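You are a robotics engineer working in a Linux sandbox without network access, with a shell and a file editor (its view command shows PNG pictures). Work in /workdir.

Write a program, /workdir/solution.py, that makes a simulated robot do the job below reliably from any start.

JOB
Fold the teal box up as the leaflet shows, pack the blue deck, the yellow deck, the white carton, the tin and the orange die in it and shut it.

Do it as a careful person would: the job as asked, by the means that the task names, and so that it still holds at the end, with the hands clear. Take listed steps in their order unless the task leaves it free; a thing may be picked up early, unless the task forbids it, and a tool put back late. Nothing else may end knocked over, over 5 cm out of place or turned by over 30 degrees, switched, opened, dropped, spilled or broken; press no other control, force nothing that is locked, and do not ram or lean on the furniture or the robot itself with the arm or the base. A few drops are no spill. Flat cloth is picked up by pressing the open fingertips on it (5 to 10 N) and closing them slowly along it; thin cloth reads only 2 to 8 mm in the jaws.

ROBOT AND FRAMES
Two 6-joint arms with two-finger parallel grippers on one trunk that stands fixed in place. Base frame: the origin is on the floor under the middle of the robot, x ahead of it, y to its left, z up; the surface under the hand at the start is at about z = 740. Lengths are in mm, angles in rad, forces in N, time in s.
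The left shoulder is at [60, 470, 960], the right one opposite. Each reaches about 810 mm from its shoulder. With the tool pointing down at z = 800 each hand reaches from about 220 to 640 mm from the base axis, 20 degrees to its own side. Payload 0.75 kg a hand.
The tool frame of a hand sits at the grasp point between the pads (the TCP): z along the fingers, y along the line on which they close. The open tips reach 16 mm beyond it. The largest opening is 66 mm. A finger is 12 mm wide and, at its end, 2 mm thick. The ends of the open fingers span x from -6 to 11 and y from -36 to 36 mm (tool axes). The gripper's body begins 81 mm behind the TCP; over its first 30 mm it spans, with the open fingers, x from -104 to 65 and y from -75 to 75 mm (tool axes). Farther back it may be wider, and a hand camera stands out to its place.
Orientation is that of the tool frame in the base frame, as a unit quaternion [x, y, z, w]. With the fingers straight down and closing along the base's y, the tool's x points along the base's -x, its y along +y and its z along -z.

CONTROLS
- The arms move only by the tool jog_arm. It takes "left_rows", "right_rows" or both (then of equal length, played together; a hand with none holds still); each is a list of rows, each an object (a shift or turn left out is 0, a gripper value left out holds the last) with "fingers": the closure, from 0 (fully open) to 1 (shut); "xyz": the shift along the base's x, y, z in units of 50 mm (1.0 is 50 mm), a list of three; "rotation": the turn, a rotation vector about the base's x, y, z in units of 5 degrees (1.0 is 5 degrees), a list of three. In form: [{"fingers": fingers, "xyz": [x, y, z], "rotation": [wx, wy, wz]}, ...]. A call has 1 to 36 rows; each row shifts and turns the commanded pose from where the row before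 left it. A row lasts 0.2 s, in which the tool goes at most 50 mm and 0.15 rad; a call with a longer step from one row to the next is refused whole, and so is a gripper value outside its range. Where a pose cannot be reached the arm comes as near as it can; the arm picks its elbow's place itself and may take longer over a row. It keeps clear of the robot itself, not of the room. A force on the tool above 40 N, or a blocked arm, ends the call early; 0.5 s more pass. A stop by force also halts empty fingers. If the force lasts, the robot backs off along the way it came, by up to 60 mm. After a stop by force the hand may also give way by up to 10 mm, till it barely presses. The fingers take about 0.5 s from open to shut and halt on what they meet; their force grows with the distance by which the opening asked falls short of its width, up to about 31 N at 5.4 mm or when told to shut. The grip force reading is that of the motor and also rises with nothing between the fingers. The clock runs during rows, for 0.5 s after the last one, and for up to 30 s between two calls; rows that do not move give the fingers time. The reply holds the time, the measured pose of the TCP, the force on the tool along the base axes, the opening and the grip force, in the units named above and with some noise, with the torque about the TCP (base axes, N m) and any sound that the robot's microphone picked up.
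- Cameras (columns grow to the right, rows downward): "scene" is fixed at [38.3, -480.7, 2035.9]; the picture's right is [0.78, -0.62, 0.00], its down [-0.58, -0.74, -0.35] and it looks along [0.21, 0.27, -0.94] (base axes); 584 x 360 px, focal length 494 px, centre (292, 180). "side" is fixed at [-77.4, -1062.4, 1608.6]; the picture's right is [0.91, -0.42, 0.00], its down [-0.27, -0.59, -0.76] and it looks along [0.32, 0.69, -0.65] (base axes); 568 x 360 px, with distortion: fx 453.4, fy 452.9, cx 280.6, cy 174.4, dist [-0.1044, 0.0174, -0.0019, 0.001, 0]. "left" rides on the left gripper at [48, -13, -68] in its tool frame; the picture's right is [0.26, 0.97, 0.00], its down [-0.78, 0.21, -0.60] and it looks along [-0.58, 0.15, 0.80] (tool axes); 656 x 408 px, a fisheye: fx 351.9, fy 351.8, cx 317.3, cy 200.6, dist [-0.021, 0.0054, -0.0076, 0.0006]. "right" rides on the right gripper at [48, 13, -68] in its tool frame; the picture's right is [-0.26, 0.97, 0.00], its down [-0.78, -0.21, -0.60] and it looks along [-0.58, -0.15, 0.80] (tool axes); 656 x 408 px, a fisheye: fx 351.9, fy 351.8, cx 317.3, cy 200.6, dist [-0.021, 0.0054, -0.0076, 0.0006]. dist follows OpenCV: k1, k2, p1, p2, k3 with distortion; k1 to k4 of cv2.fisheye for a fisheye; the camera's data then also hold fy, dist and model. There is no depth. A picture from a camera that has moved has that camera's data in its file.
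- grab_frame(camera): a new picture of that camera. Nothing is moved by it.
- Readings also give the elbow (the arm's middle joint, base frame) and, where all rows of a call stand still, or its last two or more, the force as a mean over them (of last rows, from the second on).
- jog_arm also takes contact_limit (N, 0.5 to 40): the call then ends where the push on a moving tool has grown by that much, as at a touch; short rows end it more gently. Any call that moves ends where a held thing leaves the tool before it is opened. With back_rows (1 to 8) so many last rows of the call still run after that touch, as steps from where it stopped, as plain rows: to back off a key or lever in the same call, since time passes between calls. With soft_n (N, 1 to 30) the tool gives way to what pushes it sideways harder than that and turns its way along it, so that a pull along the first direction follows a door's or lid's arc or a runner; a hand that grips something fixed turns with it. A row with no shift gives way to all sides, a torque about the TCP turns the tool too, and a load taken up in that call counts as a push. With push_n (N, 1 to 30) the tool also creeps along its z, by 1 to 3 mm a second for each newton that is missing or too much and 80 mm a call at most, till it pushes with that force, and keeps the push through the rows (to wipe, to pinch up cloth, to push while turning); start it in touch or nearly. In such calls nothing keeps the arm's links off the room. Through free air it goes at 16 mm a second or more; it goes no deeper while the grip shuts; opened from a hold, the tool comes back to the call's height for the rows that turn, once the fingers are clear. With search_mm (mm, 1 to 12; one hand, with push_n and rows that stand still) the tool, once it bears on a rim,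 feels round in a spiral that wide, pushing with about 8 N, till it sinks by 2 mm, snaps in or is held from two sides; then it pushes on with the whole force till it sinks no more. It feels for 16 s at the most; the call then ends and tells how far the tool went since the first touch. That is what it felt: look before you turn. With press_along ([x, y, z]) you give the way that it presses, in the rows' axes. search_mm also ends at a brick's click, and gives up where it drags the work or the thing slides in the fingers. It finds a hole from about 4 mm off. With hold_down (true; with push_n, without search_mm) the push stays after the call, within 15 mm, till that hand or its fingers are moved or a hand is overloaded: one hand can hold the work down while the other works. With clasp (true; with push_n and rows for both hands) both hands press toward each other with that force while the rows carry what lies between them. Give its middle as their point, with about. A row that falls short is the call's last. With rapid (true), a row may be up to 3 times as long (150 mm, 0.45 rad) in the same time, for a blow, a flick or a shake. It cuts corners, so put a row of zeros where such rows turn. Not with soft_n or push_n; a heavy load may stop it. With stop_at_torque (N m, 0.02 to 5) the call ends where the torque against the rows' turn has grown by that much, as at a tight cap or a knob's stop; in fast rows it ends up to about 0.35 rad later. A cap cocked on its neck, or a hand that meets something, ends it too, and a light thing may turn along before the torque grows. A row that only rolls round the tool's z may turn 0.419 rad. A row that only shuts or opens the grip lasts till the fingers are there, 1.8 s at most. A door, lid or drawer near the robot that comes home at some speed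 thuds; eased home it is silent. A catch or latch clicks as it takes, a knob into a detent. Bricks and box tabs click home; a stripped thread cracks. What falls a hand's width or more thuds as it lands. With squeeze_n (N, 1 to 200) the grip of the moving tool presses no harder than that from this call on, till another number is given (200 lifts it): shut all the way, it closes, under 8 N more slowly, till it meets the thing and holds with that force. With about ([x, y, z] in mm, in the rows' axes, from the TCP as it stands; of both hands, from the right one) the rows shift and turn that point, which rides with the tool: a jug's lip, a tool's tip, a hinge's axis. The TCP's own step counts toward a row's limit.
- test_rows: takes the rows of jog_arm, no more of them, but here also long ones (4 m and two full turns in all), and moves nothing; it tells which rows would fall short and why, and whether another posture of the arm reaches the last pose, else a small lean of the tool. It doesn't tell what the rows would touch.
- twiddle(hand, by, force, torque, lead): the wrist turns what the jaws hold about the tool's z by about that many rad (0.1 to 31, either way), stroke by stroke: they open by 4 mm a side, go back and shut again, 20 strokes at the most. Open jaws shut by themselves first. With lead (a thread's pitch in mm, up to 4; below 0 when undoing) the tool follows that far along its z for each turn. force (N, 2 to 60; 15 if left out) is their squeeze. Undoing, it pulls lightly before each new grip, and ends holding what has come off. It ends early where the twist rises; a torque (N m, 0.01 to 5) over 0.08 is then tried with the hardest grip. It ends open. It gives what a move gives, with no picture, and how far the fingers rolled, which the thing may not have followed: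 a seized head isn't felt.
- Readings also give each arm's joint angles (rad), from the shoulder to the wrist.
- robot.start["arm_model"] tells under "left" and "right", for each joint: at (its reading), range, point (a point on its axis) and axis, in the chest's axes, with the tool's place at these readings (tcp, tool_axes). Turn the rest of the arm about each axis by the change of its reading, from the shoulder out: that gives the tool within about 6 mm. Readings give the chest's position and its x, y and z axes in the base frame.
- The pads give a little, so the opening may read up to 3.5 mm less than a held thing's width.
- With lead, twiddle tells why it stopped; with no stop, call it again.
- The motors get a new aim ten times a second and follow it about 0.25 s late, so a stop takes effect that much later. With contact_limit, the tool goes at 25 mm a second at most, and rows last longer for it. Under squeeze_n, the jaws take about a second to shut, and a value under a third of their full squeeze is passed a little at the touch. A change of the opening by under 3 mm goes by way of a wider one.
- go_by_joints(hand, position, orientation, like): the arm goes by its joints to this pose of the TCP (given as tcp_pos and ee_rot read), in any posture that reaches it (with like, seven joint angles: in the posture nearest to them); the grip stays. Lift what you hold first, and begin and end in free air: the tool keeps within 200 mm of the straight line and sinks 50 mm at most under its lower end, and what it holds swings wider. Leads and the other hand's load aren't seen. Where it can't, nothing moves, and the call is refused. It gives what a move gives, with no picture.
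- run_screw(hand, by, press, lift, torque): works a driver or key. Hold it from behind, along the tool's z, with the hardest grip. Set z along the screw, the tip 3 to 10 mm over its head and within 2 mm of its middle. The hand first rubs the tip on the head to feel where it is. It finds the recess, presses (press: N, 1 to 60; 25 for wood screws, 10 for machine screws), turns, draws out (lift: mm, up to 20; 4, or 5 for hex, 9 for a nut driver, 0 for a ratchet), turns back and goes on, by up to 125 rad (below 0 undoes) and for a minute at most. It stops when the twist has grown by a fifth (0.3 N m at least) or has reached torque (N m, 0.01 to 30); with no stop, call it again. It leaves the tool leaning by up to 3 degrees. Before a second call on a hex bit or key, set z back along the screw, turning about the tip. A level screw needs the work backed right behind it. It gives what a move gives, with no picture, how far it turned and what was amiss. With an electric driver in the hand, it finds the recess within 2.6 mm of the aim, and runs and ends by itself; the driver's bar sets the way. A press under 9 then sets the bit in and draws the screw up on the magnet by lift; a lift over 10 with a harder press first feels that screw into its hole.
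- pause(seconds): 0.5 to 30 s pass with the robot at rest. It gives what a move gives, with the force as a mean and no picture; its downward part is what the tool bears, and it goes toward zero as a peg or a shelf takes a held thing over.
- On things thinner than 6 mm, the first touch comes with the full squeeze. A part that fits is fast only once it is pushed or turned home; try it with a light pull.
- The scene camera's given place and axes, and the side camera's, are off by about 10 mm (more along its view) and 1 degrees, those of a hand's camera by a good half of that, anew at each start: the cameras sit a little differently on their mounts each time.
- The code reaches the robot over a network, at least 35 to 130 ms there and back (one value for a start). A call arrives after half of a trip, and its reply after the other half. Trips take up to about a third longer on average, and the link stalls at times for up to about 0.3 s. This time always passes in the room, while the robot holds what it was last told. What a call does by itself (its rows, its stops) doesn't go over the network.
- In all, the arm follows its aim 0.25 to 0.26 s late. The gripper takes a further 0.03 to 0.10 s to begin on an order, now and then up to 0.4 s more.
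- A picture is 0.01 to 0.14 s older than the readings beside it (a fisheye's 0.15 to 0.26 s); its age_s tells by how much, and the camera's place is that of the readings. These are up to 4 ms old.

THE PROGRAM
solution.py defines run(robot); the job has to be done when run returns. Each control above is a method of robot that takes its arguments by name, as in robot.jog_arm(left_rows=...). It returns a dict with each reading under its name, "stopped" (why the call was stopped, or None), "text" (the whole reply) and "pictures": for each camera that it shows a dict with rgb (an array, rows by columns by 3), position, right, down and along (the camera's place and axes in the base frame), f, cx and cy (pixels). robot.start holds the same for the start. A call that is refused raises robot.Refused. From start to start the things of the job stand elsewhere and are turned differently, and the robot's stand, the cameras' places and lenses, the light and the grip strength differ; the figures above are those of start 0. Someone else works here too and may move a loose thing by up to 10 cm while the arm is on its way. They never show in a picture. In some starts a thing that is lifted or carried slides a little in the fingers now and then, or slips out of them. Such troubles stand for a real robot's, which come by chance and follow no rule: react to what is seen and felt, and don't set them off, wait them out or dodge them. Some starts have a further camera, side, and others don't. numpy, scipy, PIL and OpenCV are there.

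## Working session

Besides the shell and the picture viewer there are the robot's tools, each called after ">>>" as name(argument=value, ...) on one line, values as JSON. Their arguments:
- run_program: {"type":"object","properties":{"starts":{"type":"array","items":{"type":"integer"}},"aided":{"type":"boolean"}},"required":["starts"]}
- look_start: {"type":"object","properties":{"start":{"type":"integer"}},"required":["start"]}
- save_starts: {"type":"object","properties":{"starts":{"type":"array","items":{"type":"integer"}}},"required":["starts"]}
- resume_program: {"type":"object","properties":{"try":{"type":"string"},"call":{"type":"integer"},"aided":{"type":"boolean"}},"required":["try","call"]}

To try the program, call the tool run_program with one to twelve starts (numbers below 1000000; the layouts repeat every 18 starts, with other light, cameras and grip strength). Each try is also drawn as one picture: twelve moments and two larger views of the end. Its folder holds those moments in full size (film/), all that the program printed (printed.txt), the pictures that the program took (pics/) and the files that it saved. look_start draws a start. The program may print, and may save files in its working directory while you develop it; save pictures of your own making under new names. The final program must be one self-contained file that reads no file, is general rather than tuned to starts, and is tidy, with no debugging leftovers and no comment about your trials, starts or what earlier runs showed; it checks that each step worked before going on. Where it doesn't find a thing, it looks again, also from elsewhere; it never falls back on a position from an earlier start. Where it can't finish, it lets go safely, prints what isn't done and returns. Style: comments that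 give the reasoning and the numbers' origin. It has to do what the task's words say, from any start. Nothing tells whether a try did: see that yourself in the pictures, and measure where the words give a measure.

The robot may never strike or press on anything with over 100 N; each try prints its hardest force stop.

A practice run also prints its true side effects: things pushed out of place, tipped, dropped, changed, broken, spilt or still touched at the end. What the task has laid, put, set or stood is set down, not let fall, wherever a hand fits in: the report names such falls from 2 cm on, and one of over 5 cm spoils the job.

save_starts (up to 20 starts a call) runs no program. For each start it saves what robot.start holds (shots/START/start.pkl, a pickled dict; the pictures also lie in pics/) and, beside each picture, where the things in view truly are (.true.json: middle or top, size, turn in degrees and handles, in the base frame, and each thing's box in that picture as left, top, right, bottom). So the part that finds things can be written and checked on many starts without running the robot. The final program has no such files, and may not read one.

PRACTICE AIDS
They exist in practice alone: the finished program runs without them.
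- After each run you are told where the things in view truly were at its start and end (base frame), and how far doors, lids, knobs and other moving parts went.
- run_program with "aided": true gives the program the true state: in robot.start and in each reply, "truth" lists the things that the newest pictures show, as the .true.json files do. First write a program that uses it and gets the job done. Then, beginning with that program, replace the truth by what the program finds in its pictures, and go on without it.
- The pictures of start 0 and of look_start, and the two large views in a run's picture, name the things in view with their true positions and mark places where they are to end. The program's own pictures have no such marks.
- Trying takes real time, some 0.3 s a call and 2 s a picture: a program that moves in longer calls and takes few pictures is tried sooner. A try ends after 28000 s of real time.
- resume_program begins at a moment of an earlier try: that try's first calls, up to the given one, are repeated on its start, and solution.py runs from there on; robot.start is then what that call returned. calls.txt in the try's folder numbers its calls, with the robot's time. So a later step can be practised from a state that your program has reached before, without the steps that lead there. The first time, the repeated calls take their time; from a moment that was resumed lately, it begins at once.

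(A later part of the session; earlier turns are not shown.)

View /tmp/a.png

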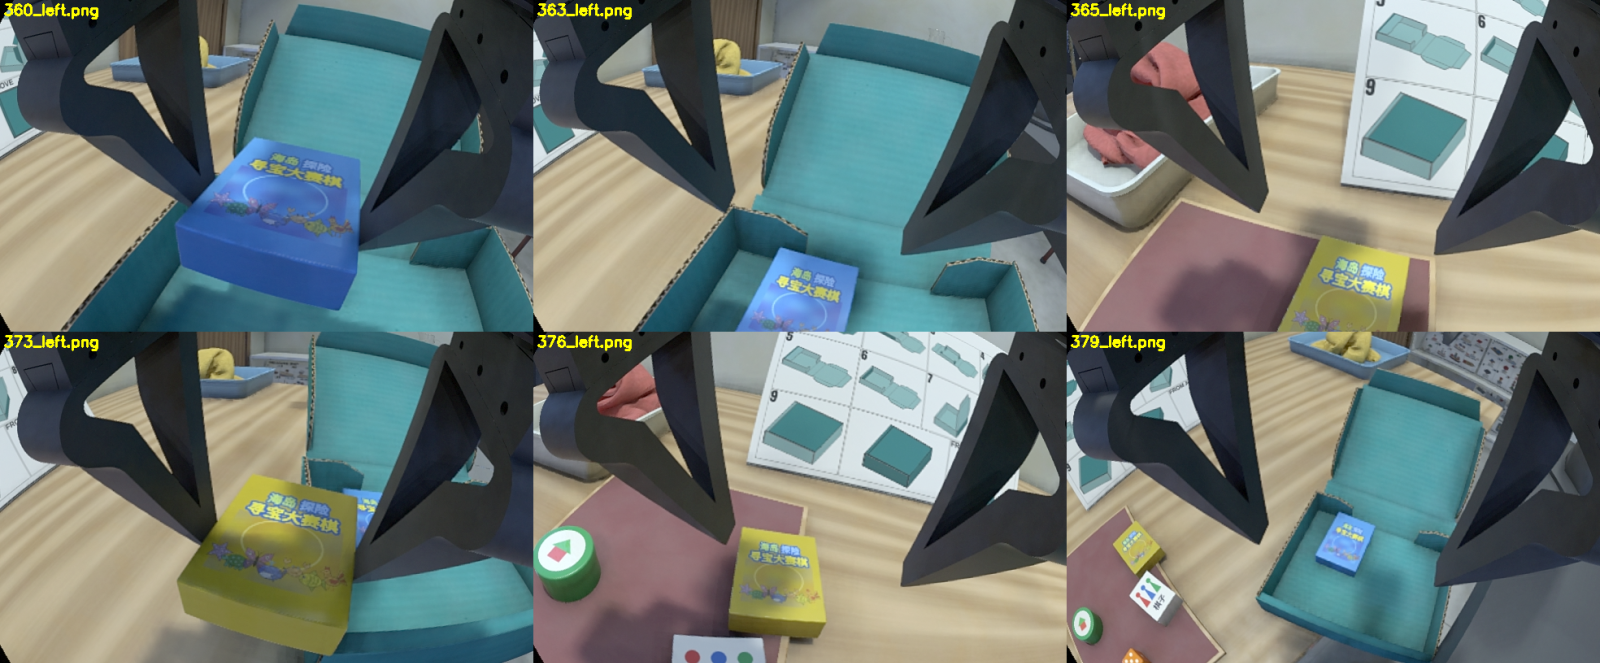

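View /workdir/runs/081_start6208/film.png

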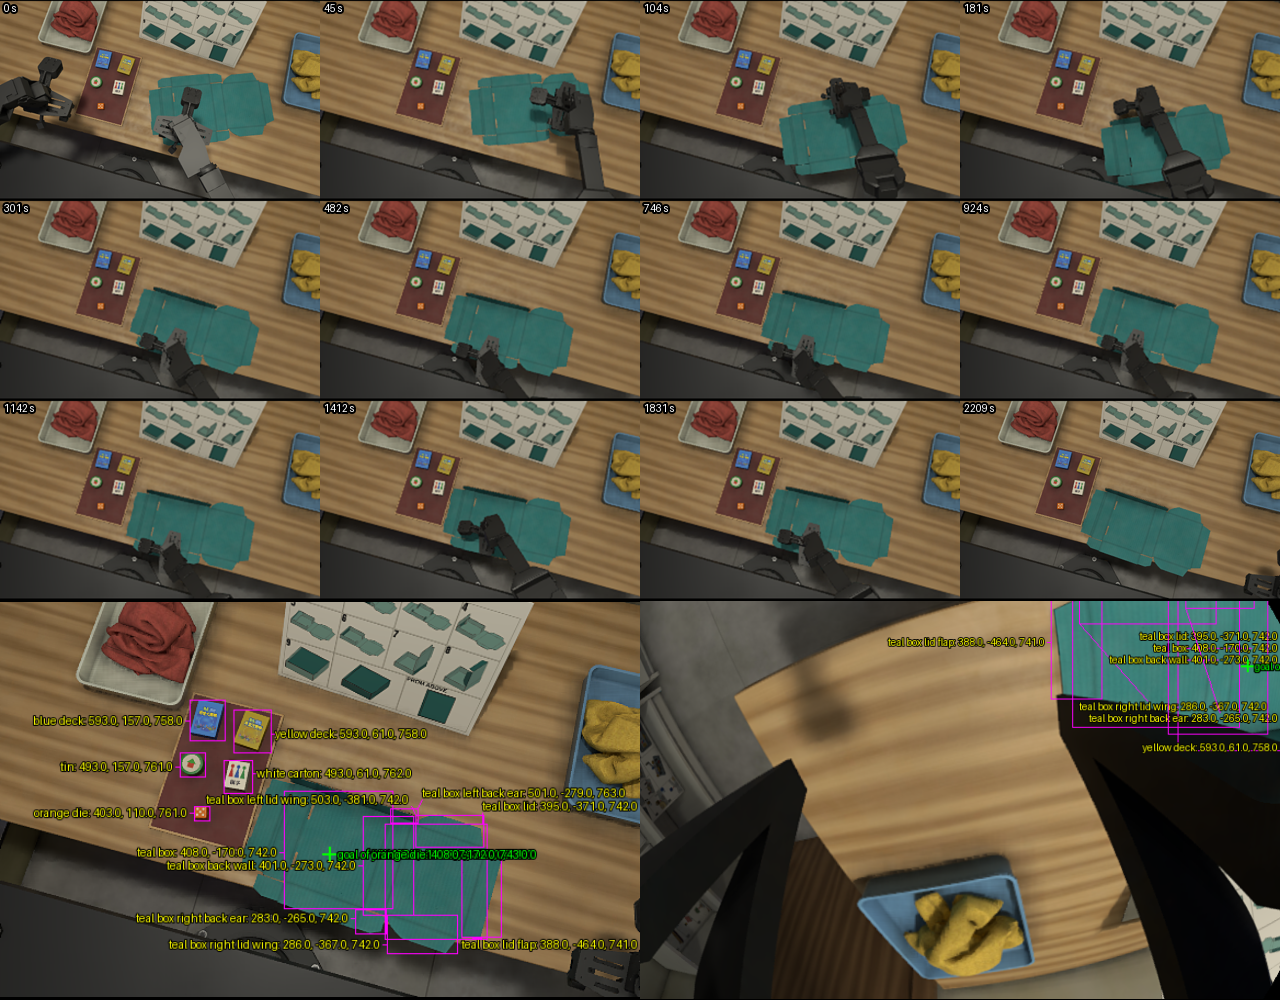

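```bash
cd /workdir; wc -l src/*; grep -n "def " src/h_job.py
```

```text
   133 src/a_base.py
   233 src/b_arm.py
   144 src/c_rig.py
   100 src/d_box.py
   396 src/e_see.py
   237 src/f_watch.py
   271 src/g_fold.py
   970 src/h_job.py
  2484 total
13:    def near_x(self):
19:    def blank_y(self):
24:    def front_place(self):
29:    def gape(self):
33:    def front_cut(self, x, lean=0):
36:    def back_cut(self, x):
39:    def stand_off(self, hand):
45:    def take_hold(self, hand, spots, place, later=lambda grip: []):
63:    def release(self):
71:    def square(self, x):
79:    def hold_side(self, *places):
82:        def take():
91:    def hold_front(self, *place):
98:    def pin(self, along=(0.25, -0.4, -1), spots=(-30,), look=False):
101:        def way():
119:    def shove(self, hand, start, end, z):
132:    def make_room(self):
144:    def put_board_back(self):
160:    def put_back(self):
167:    def withdraw(self):
178:    def attempt(self, step, creases):
200:    def slide(self, x, y):
203:        def ways():
222:    def lever_cut(self, s):
224:        def ways():
231:    def lever(self, s, firm):
249:    def roll_wall(self, s, place):
255:        def arc(grip, angles, box=None):
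273:    def side_wall(self, s, place):
274:        def hover():
292:    def side_walls(self):
302:    def survey_ear(self, s, end, moved):
306:    def roll_ear(self, s, end, latched):
312:        def pose(side, angle, up=low, opening=0.0, step=5.0):
331:    def ear(self, s, end, least, latched=False):
348:    def ears(self):
357:    def raise_front(self):
363:        def outer(u, z, tilt=-40, opening=OPEN, step=5, lean=0):
395:    def roll_over(self):
400:        def inner(u, z, tilt, opening, down=0, inward=0, step=4):
440:    def check_front(self):
449:    def front_wall(self):
476:    def back_ears(self):
489:def ear_name(s, end):
498:    def hold_for_lid(self, x=405):
505:    def survey_lid(self, x=0):
509:    def lift_lid(self):
514:        def outer(u, z, tilt=-48, step=8):
517:        def arc(*angles):
532:    def raise_lid(self):
540:    def roll_wing(self, s):
549:        def pose(side, slant, angles, out=0.0, opening=0.0, step=5.0):
566:    def crease_wing(self, s, spot):
573:        def pose(side, tilt, span, ask=None, back=0.0, gap=0.0, step=3.0, out=0.0):
581:        def span(tilt):
603:    def wings(self):
618:    def roll_flap(self):
623:        def pose(side, low, angle, back=0.0, opening=0.0):
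638:    def flap(self):
653:    def tucked(self):
658:    def line(self):
663:    def set_down(self, within=35):
675:    def carrying(self, thing, hand, lean, yaw, y, slide, farther=0):
685:        def pose(place, yaw, opening=None, step=20.0, push=0):
696:    def transfer(self, thing):
708:    def box_unmoved(self, hand):
713:    def lower(self, thing, hand, *plan):
727:    def stow(self, thing):
756:        def holds():
783:    def stowed(self, thing, within):
788:    def check_packed(self):
798:    def fill(self):
810:    def pack(self):
816:    def prop_lid(self):
825:        def behind(u, z, opening=60, tilt=-45, step=8, inward=0):
837:    def tuck_flap(self, behind):
844:        def on_flap(most, angle, gap=0.0, push=0, step=4, opening=28, spot=21):
853:        def both(inward, *poses):
880:    def tuck(self):
893:    def check_lid(self):
900:    def press_lid(self):
916:    def shut(self):
928:    def finish(self):
936:    def give_up(self):
962:def run(robot):
```

```bash
cd /workdir; sed -n 1,300p src/h_job.py
```

```text
# ---------------------------------------------------------------- holding and moving the box

class Handling(Watch):
    """Makes room on the table, holds and carries the box, and recovers from a failed step."""

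    grip = None           # by which a hand holds the box
    load = None           # the hand that carries a thing, and the way to put that back
    board_home = None     # where the board was, if it had to be moved

    @property
    def near_x(self):
        """The nearest place for the folded box: the hands keep off the robot's stand, and the box's
        middle stays well on the table."""
        return max(350, self.table_edge + 60)

    @property
    def blank_y(self):
        """The place for the blank. It ends 175 mm from its middle, and a finger needs 40 mm more."""
        return min(self.board_edge - 215, -175)

    @property
    def front_place(self):
        """The place at which the left hand reaches the front wall best, with the board clear of it."""
        return 388, min(self.board_edge - 122, -100), 0

    @property
    def gape(self):
        """How far the lid stands open, in degrees."""
        return 180 - self.box.angle["back"] - self.box.angle["lid"]

    def front_cut(self, x, lean=0):
        return Section(self.box, x, END_Y, (0, 1), (-1, 0), lean)

    def back_cut(self, x):
        return Section(self.box, x, -END_Y, (0, -1), (-1, 0))

    def stand_off(self, hand):
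        """Takes a hand away from over the box, to its own side."""
        s = SIDE[hand]
        if s * self.box.local(self.rig.arms[hand].p)[1] < 220:
            self.go(hand, [Pose(self.box.at(-20, s * 260, 230), self.box.R @ tool((0, -0.55 * s, -1), EY), OPEN)])

    def take_hold(self, hand, spots, place, later=lambda grip: []):
        """Pinches a wall at the first of these spots from which the later poses are in reach too,
        and carries the box to a place."""
        for _ in range(3):
            if not self.grip:
                grips = (Grip(self.rig, hand, self.box, *spot) for spot in spots)
                ways = ((g, [g.pose(60), g.pose(), g.pose(box=Box(*place)), *later(g)]) for g in grips)
                self.grip = first(self.rig.arms[hand], ways)
                self.grip.take()
            if self.grip.holds:
                self.grip.carry(*place)
                self.box = self.box.moved(*place)
            if self.grip.holds:
                return self.grip
            self.release()
            self.survey(hand)
        raise Failed("the box can't be held")

    def release(self):
        """Sets the box down, if a hand still holds it, and lets go of it."""
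        grip, self.grip = self.grip, None
        if grip:
            if grip.holds:
                self.rig.move(grip.hand, [grip.pose()])
            let_go(self.rig, grip.hand, 75, 44)

    def square(self, x):
        """Sets the loose box straight, by whichever side wall is in reach."""
        spots = [(s * SIDE_X, -10, camera, -camera * lean)
                 for lean in (0, 15, 25, 35) for s in (1, -1) for camera in (-1, 1)]
        self.take_hold("right", spots, (x, self.blank_y, 0))
        self.release()
        self.survey("right", moved=(12, 4))

    def hold_side(self, *places):
        """The right hand takes the near side wall and carries the box to the first of these places.
        It leans to the back, which leaves the front to the left hand."""
        def take():
            return self.take_hold("right", [(-SIDE_X, -30, 1, lean) for lean in (-34, -38, -30, -15)], places[0],
                                  lambda grip: [grip.cut(Box(*place)).holding(78, 13) for place in places])
        try:
            return take()
        except OutOfReach:
            self.square(395)
            return take()

    def hold_front(self, *place):
        """The left hand takes the front wall, above the things if any are packed, and carries the
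        box to a place."""
        self.stand_off("right")
        tips = 33 if any(thing.packed for thing in self.things) else 14
        return self.take_hold("left", [(-45, 78, -1, lean, tips) for lean in (10, 18, 25)], place)

    def pin(self, along=(0.25, -0.4, -1), spots=(-30,), look=False):
        """The left fingertips press on the top of the front wall, which is 7 mm wide, at the first of
        these spots along it that is in reach."""
        def way():
            ways = [[Pose(self.box.at(x, 78, z), self.box.R @ tool(along, k * EX), opening, -push * EZ, step)
                     for z, opening, push, step in ((80, OPEN * look, 0, 30), (50, 0, 0, 8), (45, 0, 22, 1.5))]
                    for x in spots for k in (1, -1)]
            return first(self.left, ((w, w) for w in ways))
        for _ in range(3):
            if look:
                self.approach("left", lambda: way()[0])
            self.go("left", way()[:2], within=2)
            self.rig.move("left", way()[2:], rest=3)
            self.note("left")
            # Beside the wall, the push of 22 N would take them down to about 23 mm.
            if self.box.local(self.left.p)[2] > 33:
                return
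            back_off(self.rig, "left")
            look = True
        raise Failed("the fingertips slide off the front wall")

    def shove(self, hand, start, end, z):
        """Pushes something away from the hand's side with both open fingertips, from their
        leading edge at start to end. At z = 0 they press lightly on the table, so as not to ride up."""
        ahead = -SIDE[hand] * EY
        back = end - 15 * ahead[:2]
        path = (start, 70, 30), (start, 6, 12), (start, 0, 2), (end, 0, 6), (back, 4, 8), (back, 70, 20)
        ways = [[Pose(vec(*p, TABLE + z + up + TIP_HALF * sind(lean)) - TIP_HALF * ahead,
                      tool(sind(lean) * ahead - cosd(lean) * EZ, k * EX), OPEN, -6 * EZ * (z + up == 0), step)
                 for p, up, step in path] for lean in (15, 25, 35, 45) for k in (1, -1)]
        way = first(self.rig.arms[hand], ((w, w) for w in ways))
        self.go(hand, way[:2], within=1.5)
        self.rig.move(hand, way[2:])

    def make_room(self):
        """The left arm reaches the front wall only with the box at y = -140 or so at the farthest.
        A board that lies in the way of that is pushed aside for the time being."""
        for _ in range(3):
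            if self.board_edge < -15:
                middle = self.board.mean(0)
                self.board_home = middle if self.board_home is None else self.board_home
                self.shove("right", vec(middle[0], self.board_edge - 20), vec(middle[0] - 10, 32), 0)
                self.map_table()
        if self.board_edge < -15:
            raise Failed("the board would not slide aside")

    def put_board_back(self):
        """To within 25 mm, half of what is allowed. The shut box is pushed out of its way first."""
        for _ in range(4):
            self.map_board()
            shift = self.board_home - self.board.mean(0)
            if np.linalg.norm(shift) < 25:
                return
            front, edge = self.box.at(0, END_Y)[:2], self.board_edge + shift[1]
            if front[1] > edge - 10:
                self.shove("left", front + (0, 20), vec(front[0], edge - 20), 22)
                self.box = self.box.moved(self.box.x, edge - 20 - END_Y, self.box.yaw)
                self.survey("left")
            far = self.board[np.argsort(self.board[:, 1])[2:]].mean(0)
            self.shove("left", far + (0, 20), far + shift, 0)
        raise Failed("the board would not slide back")

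    def put_back(self):
        """Sets the thing in the hand down where it was taken from."""
        (hand, way), self.load = self.load, None
        arm = self.rig.arms[hand]
        top = arm.fk(arm.raised(arm.true_q, way[0].p[2]))[0]
        self.rig.move(hand, [Pose(top, arm.R, step=10), *way], loaded=True, rest=2)

    def withdraw(self):
        """Sets down what is held, and takes both hands off the work."""
        if self.load:
            with suppress(Failed):
                self.put_back()
        for hand, arm in self.rig.arms.items():
            if arm.p[2] < TABLE + 220 and not (self.grip and self.grip.hand == hand):
                back_off(self.rig, hand)
        with suppress(Failed):
            self.release()

    def attempt(self, step, creases):
        """Does a step. Where it fails, the hands let go, the box is measured afresh with the
        creases that the step works on in doubt, and the step goes on from what is seen."""
        for tries in range(3):
            try:
                if tries and creases:
                    self.stand_off("left")
                    self.expect({name: (self.box.angle[name], 25) for name in creases})
                    self.survey("right", (0, -60, 30), (40, 15))
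                return step(self)
            except Failed as trouble:
                dbg('RETRY', trouble, '\n')
                reason = trouble
                self.withdraw()
        raise reason


# ---------------------------------------------------------------- the leaflet's pictures 2 to 6

class Walls(Handling):
    """Side walls up, ears in, and the front wall rolled over them till its tabs click in."""

    def slide(self, x, y):
        """Drags the flat blank under the open fingertips. They hold better on the card than it
        does on the table; the 12 mm more make up for what the soft arm trails."""
        def ways():
            far = vec(x, y) + 12 * unit(vec(x, y) - self.box.place[:2])
            for lean in (0, 15, 25, 35):
                for outward, camera in (((1, 0), (0, -1)), ((0, 1), (-1, 0))):
                    start, end = (Section(box, 0, -40, outward, camera, lean)
                                  for box in (self.box, self.box.moved(*far, self.box.yaw)))
                    poses = [start.pose(0, 70, 0, OPEN, step=30), start.pose(0, 10, 0, OPEN, step=12),
                             start.pose(0, CARD, 0, OPEN, push=12, step=1.5),
                             end.pose(0, CARD, 0, OPEN, push=12, step=6)]
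                    yield poses, poses
        self.approach("right", lambda: first(self.right, ways())[0])
        poses = first(self.right, ways())
        self.rig.go("right", poses[:2], within=2)
        self.rig.move("right", poses[2:3], rest=2)
        self.rig.move("right", poses[3:], rest=3)
        let_go(self.rig, "right", 70)
        self.box = self.box.moved(x, y, self.box.yaw)
        self.survey("right")

    def lever_cut(self, s):
        """A plane across side wall s in which the right hand can do a Lever's first and last poses."""
        def ways():
            for lean, y, camera in product((0, 12, 20), (-10, -30, 15, -45, 40), (-1, 1)):
                cut = Section(self.box, s * SIDE_X, y, (s, 0), (0, camera), -camera * lean)
                yield cut, [cut.pose(54, 70, -4, OPEN, 1), cut.pose(54, -8, -4, OPEN, 1),
                            cut.pose(-34, 0, 38, 30, -1), cut.pose(-34, 0, 38, 12, -1)]
        return first(self.right, ways())

    def lever(self, s, firm):
        """One go at a side wall, of the kind that its present angle calls for."""
        name = f"side{s}"
        rest, lever = self.box.angle[name], Lever(self.rig, "right", self.lever_cut(s), WALL)
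        # After a slip, as after a good stroke, the next picture tells how far the wall has got.
        with suppress(Slipped):
            if rest < 10 and firm:
                dbg('firm')
                lever.wrench(29 + 3 * s)
            elif rest < 19:
                lever.prise(rest)
            else:
                lever.turn_over(rest)
        let_go(self.rig, "right", 70)
        self.expect({name: (rest + (5 if rest < 10 and firm else 20 if rest < 19 else 35), 20)})
        if not self.see("right", (12, 3)):
            self.survey("right")

    def roll_wall(self, s, place):
        """Pinches a half raised side wall, carries the blank to a place by it, and bends the wall to
        143 degrees against the table, from which it springs back to about 80."""
        rig, name = self.rig, f"side{s}"
        start = max(self.box.angle[name], 75)

        def arc(grip, angles, box=None):
            return [grip.cut(box).holding(a, 17, 0, 1) for a in angles]
        grips = [Grip(rig, "right", self.box, s * SIDE_X, y, camera, -camera * lean)
                 for lean, y, camera in product((0, 15, 25), (-10, -35), (-1, 1))]
        ways = ((g, [g.cut().holding(start, 75), *arc(g, (start, 90)), *arc(g, (90, 143), Box(*place))]) for g in grips)
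        grip = first(self.right, ways)
        cut = grip.cut()
        self.go("right", [cut.holding(start, 70, 50, step=30), cut.holding(start, 17, 50, 1, 12)], within=2.5)
        rig.move("right", arc(grip, [start]), rest=3, squeeze_n=200)
        if grip.holds:
            grip.carry(*place)
            rig.move("right", arc(grip, (100, 115, 130, 143)), rest=22)
            rig.move("right", arc(grip, (125, 105, 88)))
        let_go(rig, "right", 70, 46)
        self.box = grip.box
        self.expect({name: (80, 20)})
        self.survey("right", moved=(12, 4))

    def side_wall(self, s, place):
        def hover():
            return self.lever_cut(s).pose(WALL + 5, 70, -4, OPEN, 1, step=30)
        name = f"side{s}"
        self.approach("right", hover)
        for k in range(14):
            if self.box.angle[name] < 50:
                # Each stroke draws the blank along, and any nearer the tilted hand would meet the stand.
                if self.box.x < 335:
                    self.slide(368, self.box.y)
                    self.approach("right", hover)
                # Some edges slip off in the gentle stroke and some in the firm one, so they take turns.
                self.lever(s, firm=k % 2 == (s < 0))
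            else:
                self.roll_wall(s, place)
                if self.box.angle[name] > 70 and self.box.off(Box(*place)) < 40:
                    return
        raise Failed("a side wall would not stay up")

    def side_walls(self):
        """The far wall is first. By it the blank is set square, with the near wall's edge (140 mm
        from the middle) and room for a fingertip on the table."""
        for _ in range(3):
            # Beyond 520 mm from the shoulder the hand can't stand upright at the far edge.
            if np.linalg.norm((self.box.at(SIDE_X, 0) - self.right.shoulder)[:2]) > 520:
                self.slide(368, min(self.box.y, self.blank_y - 5))
        self.side_wall(1, (max(397, self.table_edge + 155), self.blank_y, 0))
        self.side_wall(-1, (382, self.blank_y, 0))
```

```bash
cd /workdir; sed -n 650,970p src/h_job.py
```

```text
    """The things are packed and the lid is tucked in (the leaflet's picture 9)."""

    @property
    def tucked(self):
        """Whether the flap is inside: one that stands on the front wall holds the lid 13 degrees open."""
        return self.gape < 11

    @property
    def line(self):
        """The x in the box at which the hands work on the lid: by choice -30, for the sake of reach. Their
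        wrists lie some 190 mm out to the sides, so a turned or near box would take them into the stand."""
        return -30 + 190 * abs(sind(self.box.yaw)) + max(0, self.near_x - self.box.x)

    def set_down(self, within=35):
        """Sets the open box 20 mm from the board, where both hands reach into it, unless it is there
        to so many mm."""
        place = self.near_x, min(self.board_edge - 102, -60), 0
        for _ in range(3):
            if not self.grip and (self.box.off(Box(*place)) < within or self.gape < 45):
                return
            self.hold_front(*place)
            self.release()
            self.survey("left", moved=(10, 3))
        raise Failed("the box can't be set beside the board")

    def carrying(self, thing, hand, lean, yaw, y, slide, farther=0):
        """Poses that take a thing from its place to y in the line of its slot: 0 above it, 1 round it,
        2 lifted, 3 over the box, then down and along to the slot, and last away. For more reach the
        hand leans about the line on which it closes, so the thing stays level."""
        x, side = thing.slot[0], SIDE[hand]
        box = self.box.moved(self.box.x, self.box.y - side * farther, self.box.yaw)
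        R = tool(-EZ, side * EX) @ turn(EY, -lean)
        # The tips are 13 mm below the thing's top. A leaning hand grips off the middle, toward itself.
        held = vec(0, side * min(lean, thing.size[1] - 25) / 3, thing.size[2] - 13) + 6 * R[:, 2] * [1, 1, 0]

        def pose(place, yaw, opening=None, step=20.0, push=0):
            return Pose(place + turn(EZ, yaw) @ held, turn(EZ, yaw) @ R, opening, -push * EZ, step)
        # At y = 24 each thing passes the front wall's top with over 10 mm to spare.
        over, entry = vec(*thing.foot[:2], TABLE + WALL + 12), min(y + slide, 24)
        return [pose(over + 15 * EZ, yaw, OPEN), pose(thing.foot, yaw, min(thing.size[0] + 22, OPEN), 10),
                pose(over, yaw, step=12), pose(box.at(x, entry, WALL + 12), box.yaw),
                pose(box.at(x, entry, 36), box.yaw, step=8), pose(box.at(x, y + slide, 28), box.yaw, step=5),
                pose(box.at(x, y + slide, CARD + 3), box.yaw, step=8),
                pose(box.at(x, y, CARD + 2), box.yaw, step=4), pose(box.at(x, y, CARD), box.yaw, step=2, push=3),
                pose(box.at(x, y, WALL + 22), box.yaw, OPEN)]

    def transfer(self, thing):
        """A hand and its way of taking a thing to its slot, or else to the front half of the box,
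        which both hands reach. By choice it would do for a box 10 mm farther off, too, as the two
        hands see the box that differently."""
        margins, leans = ((0.04, 10), (0.015, 0)), (0, 12, 20, 26, 31, 36)
        for y, slide in ((thing.slot[1], thing.slide), (22, 0)):
            for (margin, farther), lean, (hand, side) in product(margins, leans, SIDE.items()):
                for yaw in sorted(thing.yaws(), key=lambda a: abs(wrap(a - self.box.yaw - 25 * side))):
                    if self.rig.arms[hand].reaches(self.carrying(thing, hand, lean, yaw, y, slide, farther), margin):
                        return hand, lean, yaw, y, slide
        raise Failed(f"no hand can take the {thing.name} to the box")

    def box_unmoved(self, hand):
        """Measures the box from close by, where little of it may show. It is taken to be where it was as
        long as half of the borders in view match."""
        return self.see(hand) or self.matched > 0.5

    def lower(self, thing, hand, *plan):
        """Sets the thing in the hand down in the box, as that is seen now, and tells whether it could. Each
        time it can't, the box is checked from high up; a doubt that outlasts this is set aside."""
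        arm = self.rig.arms[hand]
        arm.settle()
        sure = self.box_unmoved(hand) or thing.balks > 0
        way = self.carrying(thing, hand, *plan)[3:]
        if not sure or not arm.reaches(way, 0):
            return False
        self.rig.move(hand, way[:-1], loaded=True, rest=2)
        dbg('h%.0f' % (arm.p[2] - way[-2].p[2]))
        # On the box's floor the tips end within 6 mm of their aim. Higher up, something lies in the way.
        return arm.p[2] - way[-2].p[2] < 7 or thing.balks > 2

    def stow(self, thing):
        """One go at putting a thing in its slot. It ends with the thing's place seen anew."""
        rig, (hand, lean, yaw, y, slide) = self.rig, self.transfer(thing)
        arm, before = rig.arms[hand], thing.foot
        if hand == "left":
            self.stand_off("right")
        else:
            # Merely standing off, the left hand would hang over the board, where the right one has to go.
            self.park("left")
        self.go(hand, self.carrying(thing, hand, lean, yaw, y, slide)[:1])
        self.sight = Sight(rig.look(hand))
        if not self.locate(thing, 130):
            self.stand_off("right")
            return self.hunt(thing)
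        turned = 0 if thing.round else wrap(thing.yaw - yaw, thing.period)
        plan = hand, lean, yaw + turned, y, slide
        way = self.carrying(thing, *plan)
        take = way[1]
        # A thing that lies elsewhere than was thought is looked at once more, from right above it.
        moved = np.linalg.norm(thing.foot - before) > 15 or abs(turned) > 20
        if moved or self.stowed(thing, 9) or not arm.reaches(way, 0):
            return
        dbg(*plan[:2])
        down = [Pose(take.p + up * EZ, take.R, take.opening, step=step) for up, step in ((50, 30), (30, 10))]
        rig.go(hand, down, within=2)
        rig.move(hand, [take])
        rig.move(hand, [Pose(take.p, take.R, 0)], rest=3, squeeze_n=200)
        dbg('w%.0f' % arm.opening)

        def holds():
            # The pads give by about 2 mm.
            return abs(arm.opening - thing.size[0] + 2) < 6 or 'MOCK' in globals()
        self.load = hand, [way[2], Pose(take.p + 6 * EZ, take.R, step=8), Pose(take.p, take.R, push=-3 * EZ, step=2)]
        balked = False
        if holds():
            rig.move(hand, way[2:4], loaded=True)
        if holds():
            balked = not self.lower(thing, *plan)
            if not balked:
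                thing.foot, thing.yaw = self.box.at(thing.slot[0], y, CARD), self.box.yaw
            elif holds():
                dbg('BALK')
                self.put_back()
        self.load = None
        # Between the packed things the fingers have room to open by 4 mm each.
        p, R, wide = arm.p, arm.R, min(arm.opening + 8, OPEN)
        top = arm.fk(arm.raised(arm.true_q, TABLE + 90))[0]
        rig.move(hand, [Pose(p, R, wide, step=2)] * 3 + [Pose((p + top) / 2, R, step=10), Pose(top, R, OPEN)])
        sure = self.box_unmoved(hand)
        if not self.locate(thing, 130, expected=True):
            self.stand_off("right")
            self.hunt(thing)
        thing.balks += balked
        if balked or not sure:
            self.check_packed()

    def stowed(self, thing, within):
        """Whether a thing is seen in its slot to so many mm, and square to twice as many degrees."""
        return (np.abs(self.box.local(thing.foot)[:2] - thing.slot).max() < within
                and (thing.round or abs(wrap(thing.yaw - self.box.yaw, thing.period)) < 2 * within))

    def check_packed(self):
        """Looks into the box from high up. A thing that is seen well off its slot has to be packed again."""
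        self.stand_off("right")
        self.survey("left")
        for thing in self.things:
            if thing.packed:
                thing.foot, thing.yaw = self.box.at(*thing.slot, CARD), self.box.yaw
                self.locate(thing, 60, expected=True)
                thing.packed = self.stowed(thing, 15)

    def fill(self):
        """Within 9 mm of its slot a thing leaves ample room for the next one, and for the wings and the
        flap. Where it can't be brought so near, 15 mm will just do."""
        while not all(thing.packed for thing in self.things):
            thing = next(thing for thing in self.things if not thing.packed)
            if thing.goes == 16:
                raise Failed(f"the {thing.name} is not in its place in the box")
            thing.goes += 1
            self.set_down()
            self.stow(thing)
            thing.packed = self.stowed(thing, 9 if thing.goes < 8 else 15)

    def pack(self):
        """A later thing may push an earlier one aside, so all are checked once more at the end."""
        self.fill()
        self.check_packed()
        self.fill()

    def prop_lid(self):
        """The right hand's lower finger brings the back wall upright, and its upper one brings the
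        lid half down. Gives that hand's poses, by the place of its upper fingertip."""
        rig, pinned = self.rig, self.gape > 45
        self.stand_off("right")
        if pinned:
            self.pin((0.2, -0.8, -1), range(-30, 21, 10), look=True)
        back = self.back_cut(self.line)

        def behind(u, z, opening=60, tilt=-45, step=8, inward=0):
            return back.pose(u, z, tilt, opening, -1, step=step, inward=inward)
        self.go("right", [behind(215, 170, 0, -48, 30), behind(205, 70, 0, -48, 20)])
        rig.move("right", [behind(150 * cosd(a), 150 * sind(a), 0, -48) for a in (25, 40, 55, 70, 88)])
        rig.move("right", [behind(-3, 105, step=5), behind(-6, 68, step=5), behind(-40, 72, step=3)])
        if pinned:
            rig.move("left", [Pose(self.left.p + 5 * EZ, self.left.R, step=4),
                              self.front_cut(self.line, 8).pose(45, 80, -42, 0, step=15)])
        self.expect({"back": (91, 1), "lid": (max(50, 89 - self.gape), 8), "flap": (self.box.angle["flap"], 6)},
                    {"lid": 80}, {"lid": 20})
        return behind

    def tuck_flap(self, behind):
        """The left hand's lower finger bends the flap in and leads it down inside the front wall,
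        while the right hand pushes against it from behind so that the box stays put."""
        rig, left, front = self.rig, self.left, self.front_cut(self.line, 8)
        gape, rest = self.gape, self.box.angle["flap"]
        hinge = vec(-2 * END_Y - WALL * cosd(self.box.angle["back"]), WALL + CARD / 2)

        def on_flap(most, angle, gap=0.0, push=0, step=4, opening=28, spot=21):
            """The lower fingertip on the flap's outer face, so far (spot) down its 34 mm, with the lid open
            by so much at most. The upper finger lies on the lid and keeps it from sliding off the end."""
            lid = min(gape, most)
            down = vec(cosd(lid - angle), sind(lid - angle))
            crease = hinge + (LID_Y - FLAP_Y) * vec(cosd(lid), sind(lid))
            u, z = crease + spot * down + (gap + CARD / 2) * vec(-down[1], down[0])
            return front.pose(u, z, -42, opening, 1, push=push, step=step)

        def both(inward, *poses):
            for pose in poses:
                pose.push -= inward * front.out
            rig.play({"left": left.plan(poses), "right": self.right.plan([behind(-40, 72, inward=inward)])})
        rig.go("left", [on_flap(gape, rest, gap, 0, step, 38, 18) for gap, step in ((35, 20), (8, 10))], within=2)
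        # At first the opening is 15 mm more than the spot: the upper fingertip must not butt on the crease.
        both(2, on_flap(gape, rest, -1, 2, 2, 33, 18))
        both(7, on_flap(min(gape - 2, 38), rest + 15, 0, 5, 2, 33, 18))
        both(11, on_flap(28, 92, 0, 4, 3, 31, 19))
        self.note("left")
        # The flap's end meets the wall's top with the lid 13 degrees open. By then it is well inside.
        both(15, on_flap(19, 120, 0, 3, 3))
        self.note("left")
        both(15, on_flap(14, 120, 0, 2, 2))
        # Now the upper finger presses the lid down, while the lower one rolls away.
        both(12, front.pose(-18, 52, -22, 38, 1, push=4, step=2))
        self.note("left")
        # A flap that stands on the wall keeps the finger up; it must not be crushed there.
        if front.tip(left, 1)[1] < 72:
            both(4, front.pose(-11, 50, -8, 38, 1, push=6, step=2))
            both(3, front.pose(-1, 51, 0, 42, 1, push=5, step=2), front.pose(-1, 45, 0, 42, 1, push=8, step=1))
            self.note("left")
            both(0, front.pose(-4, 60, 0, 42, 1))
        else:
            both(0, on_flap(30, 90, 10, opening=OPEN), on_flap(gape, rest, 35, step=10, opening=OPEN))
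        rig.move("left", [front.pose(50, 130, -30, OPEN, step=15)], rest=10)

    def tuck(self):
        behind = self.prop_lid()
        for _ in range(3):
            self.approach("left", lambda: self.front_cut(self.line, 8).pose(70, 120, -50, OPEN, step=15))
            if self.tucked or self.gape > 60 or self.box.angle["flap"] < 15:
                break
            self.tuck_flap(behind)
            self.check_lid()
            if self.tucked:
                break
        self.rig.move("right", [behind(-25, 90), behind(60, 170, tilt=-35, step=20)], rest=5)
        self.check_lid()

    def check_lid(self):
        """Looks whether the lid is shut, or propped, or has sprung open, with its flap folded or not."""
        others = (82, 58, 66), (48, 24, 56), (50, 52, 56), (50, 55, -20)
        self.expect({"back": (88, 6), "lid": (88, 14), "flap": (87, 8), "wing1": (93, 3), "wing-1": (93, 3)},
                    *(dict(zip(LID, angles)) for angles in others))
        self.survey("left", moved=(6, 2))

    def press_lid(self):
        """Presses down a lid whose flap is inside already, with whichever hand reaches it. The fingers keep
        25 mm from its edge and stay shut: in the gap before the flap they would bend that till it lets go."""
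        front = self.front_cut(self.line, 8)
        way = [front.pose(-40, 120, -10, 0, step=30), front.pose(-40, 88, -10, 0, step=10),
               front.pose(-36, 45, -10, 0, push=8, step=3), front.pose(-36, 62, -10, 0, step=2),
               front.pose(-36, 110, -10, 0, step=15)]
        hand, other = HANDS if self.left.reaches(way) else HANDS[::-1]
        self.stand_off(other)
        self.go(hand, way[:2], within=3)
        self.rig.move(hand, way[2:3], rest=3, contact_limit=16)
        self.note(hand)
        self.rig.move(hand, way[3:])
        self.stand_off("right")
        self.check_lid()

    def shut(self):
        """The lid is measured to about 1.5 degrees, so one that seems open by under 3 counts as down."""
        for _ in range(4):
            if not self.tucked:
                # Tucking needs more of both arms' reach than packing does.
                self.set_down(22)
                self.tuck()
            elif self.gape > 3:
                self.press_lid()
        if self.gape > 5:
            raise Failed("the lid would not stay shut")

    def finish(self):
        if self.board_home is not None:
            self.put_board_back()
            self.check_lid()
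            self.shut()
        self.park("left")
        self.park("right")

    def give_up(self):
        """Leaves nothing in the hands, and the hands clear."""
        self.withdraw()
        for hand in HANDS:
            with suppress(Failed):
                self.park(hand)


LID = ("back", "lid", "flap")
EARS = [ear_name(s, end) for end in (1, -1) for s in (1, -1)]
# Each step, the creases that it works on, and what it does in words.
STEPS = [(Job.calibrate, (), "find the blank"),
         (Job.make_room, (), "make room for the blank"),
         (Job.side_walls, ("side1", "side-1"), "fold the side walls up"),
         (Job.ears, EARS, "fold the ears in"),
         (Job.front_wall, ("front", "top", "inner"), "roll the front wall over"),
         (Job.back_ears, EARS[2:], "set the back ears square"),
         (Job.raise_lid, LID, "raise the back wall and the lid"),
         (Job.wings, (*LID, "wing1", "wing-1"), "fold the lid's wings"),
         (Job.flap, LID, "fold the tuck flap"),
         (Job.set_down, LID, "set the box beside the board"),
         (Job.pack, LID, "pack the things"),
         (Job.shut, LID, "shut the lid"),
         (Job.finish, (), "leave the board in its place and the hands clear")]


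def run(robot):
    job = Job(Rig(robot))
    for k, (step, creases, _) in enumerate(STEPS):
        try:
            job.attempt(step, creases)
        except Exception as trouble:     # whatever has gone wrong, the hands must not stay on the work
            print(f"Stopped, as {trouble}. Not done: " + "; ".join(words for *_, words in STEPS[k:]) + ".")
            return job.give_up()
    print("The box is folded, packed and shut.")
```

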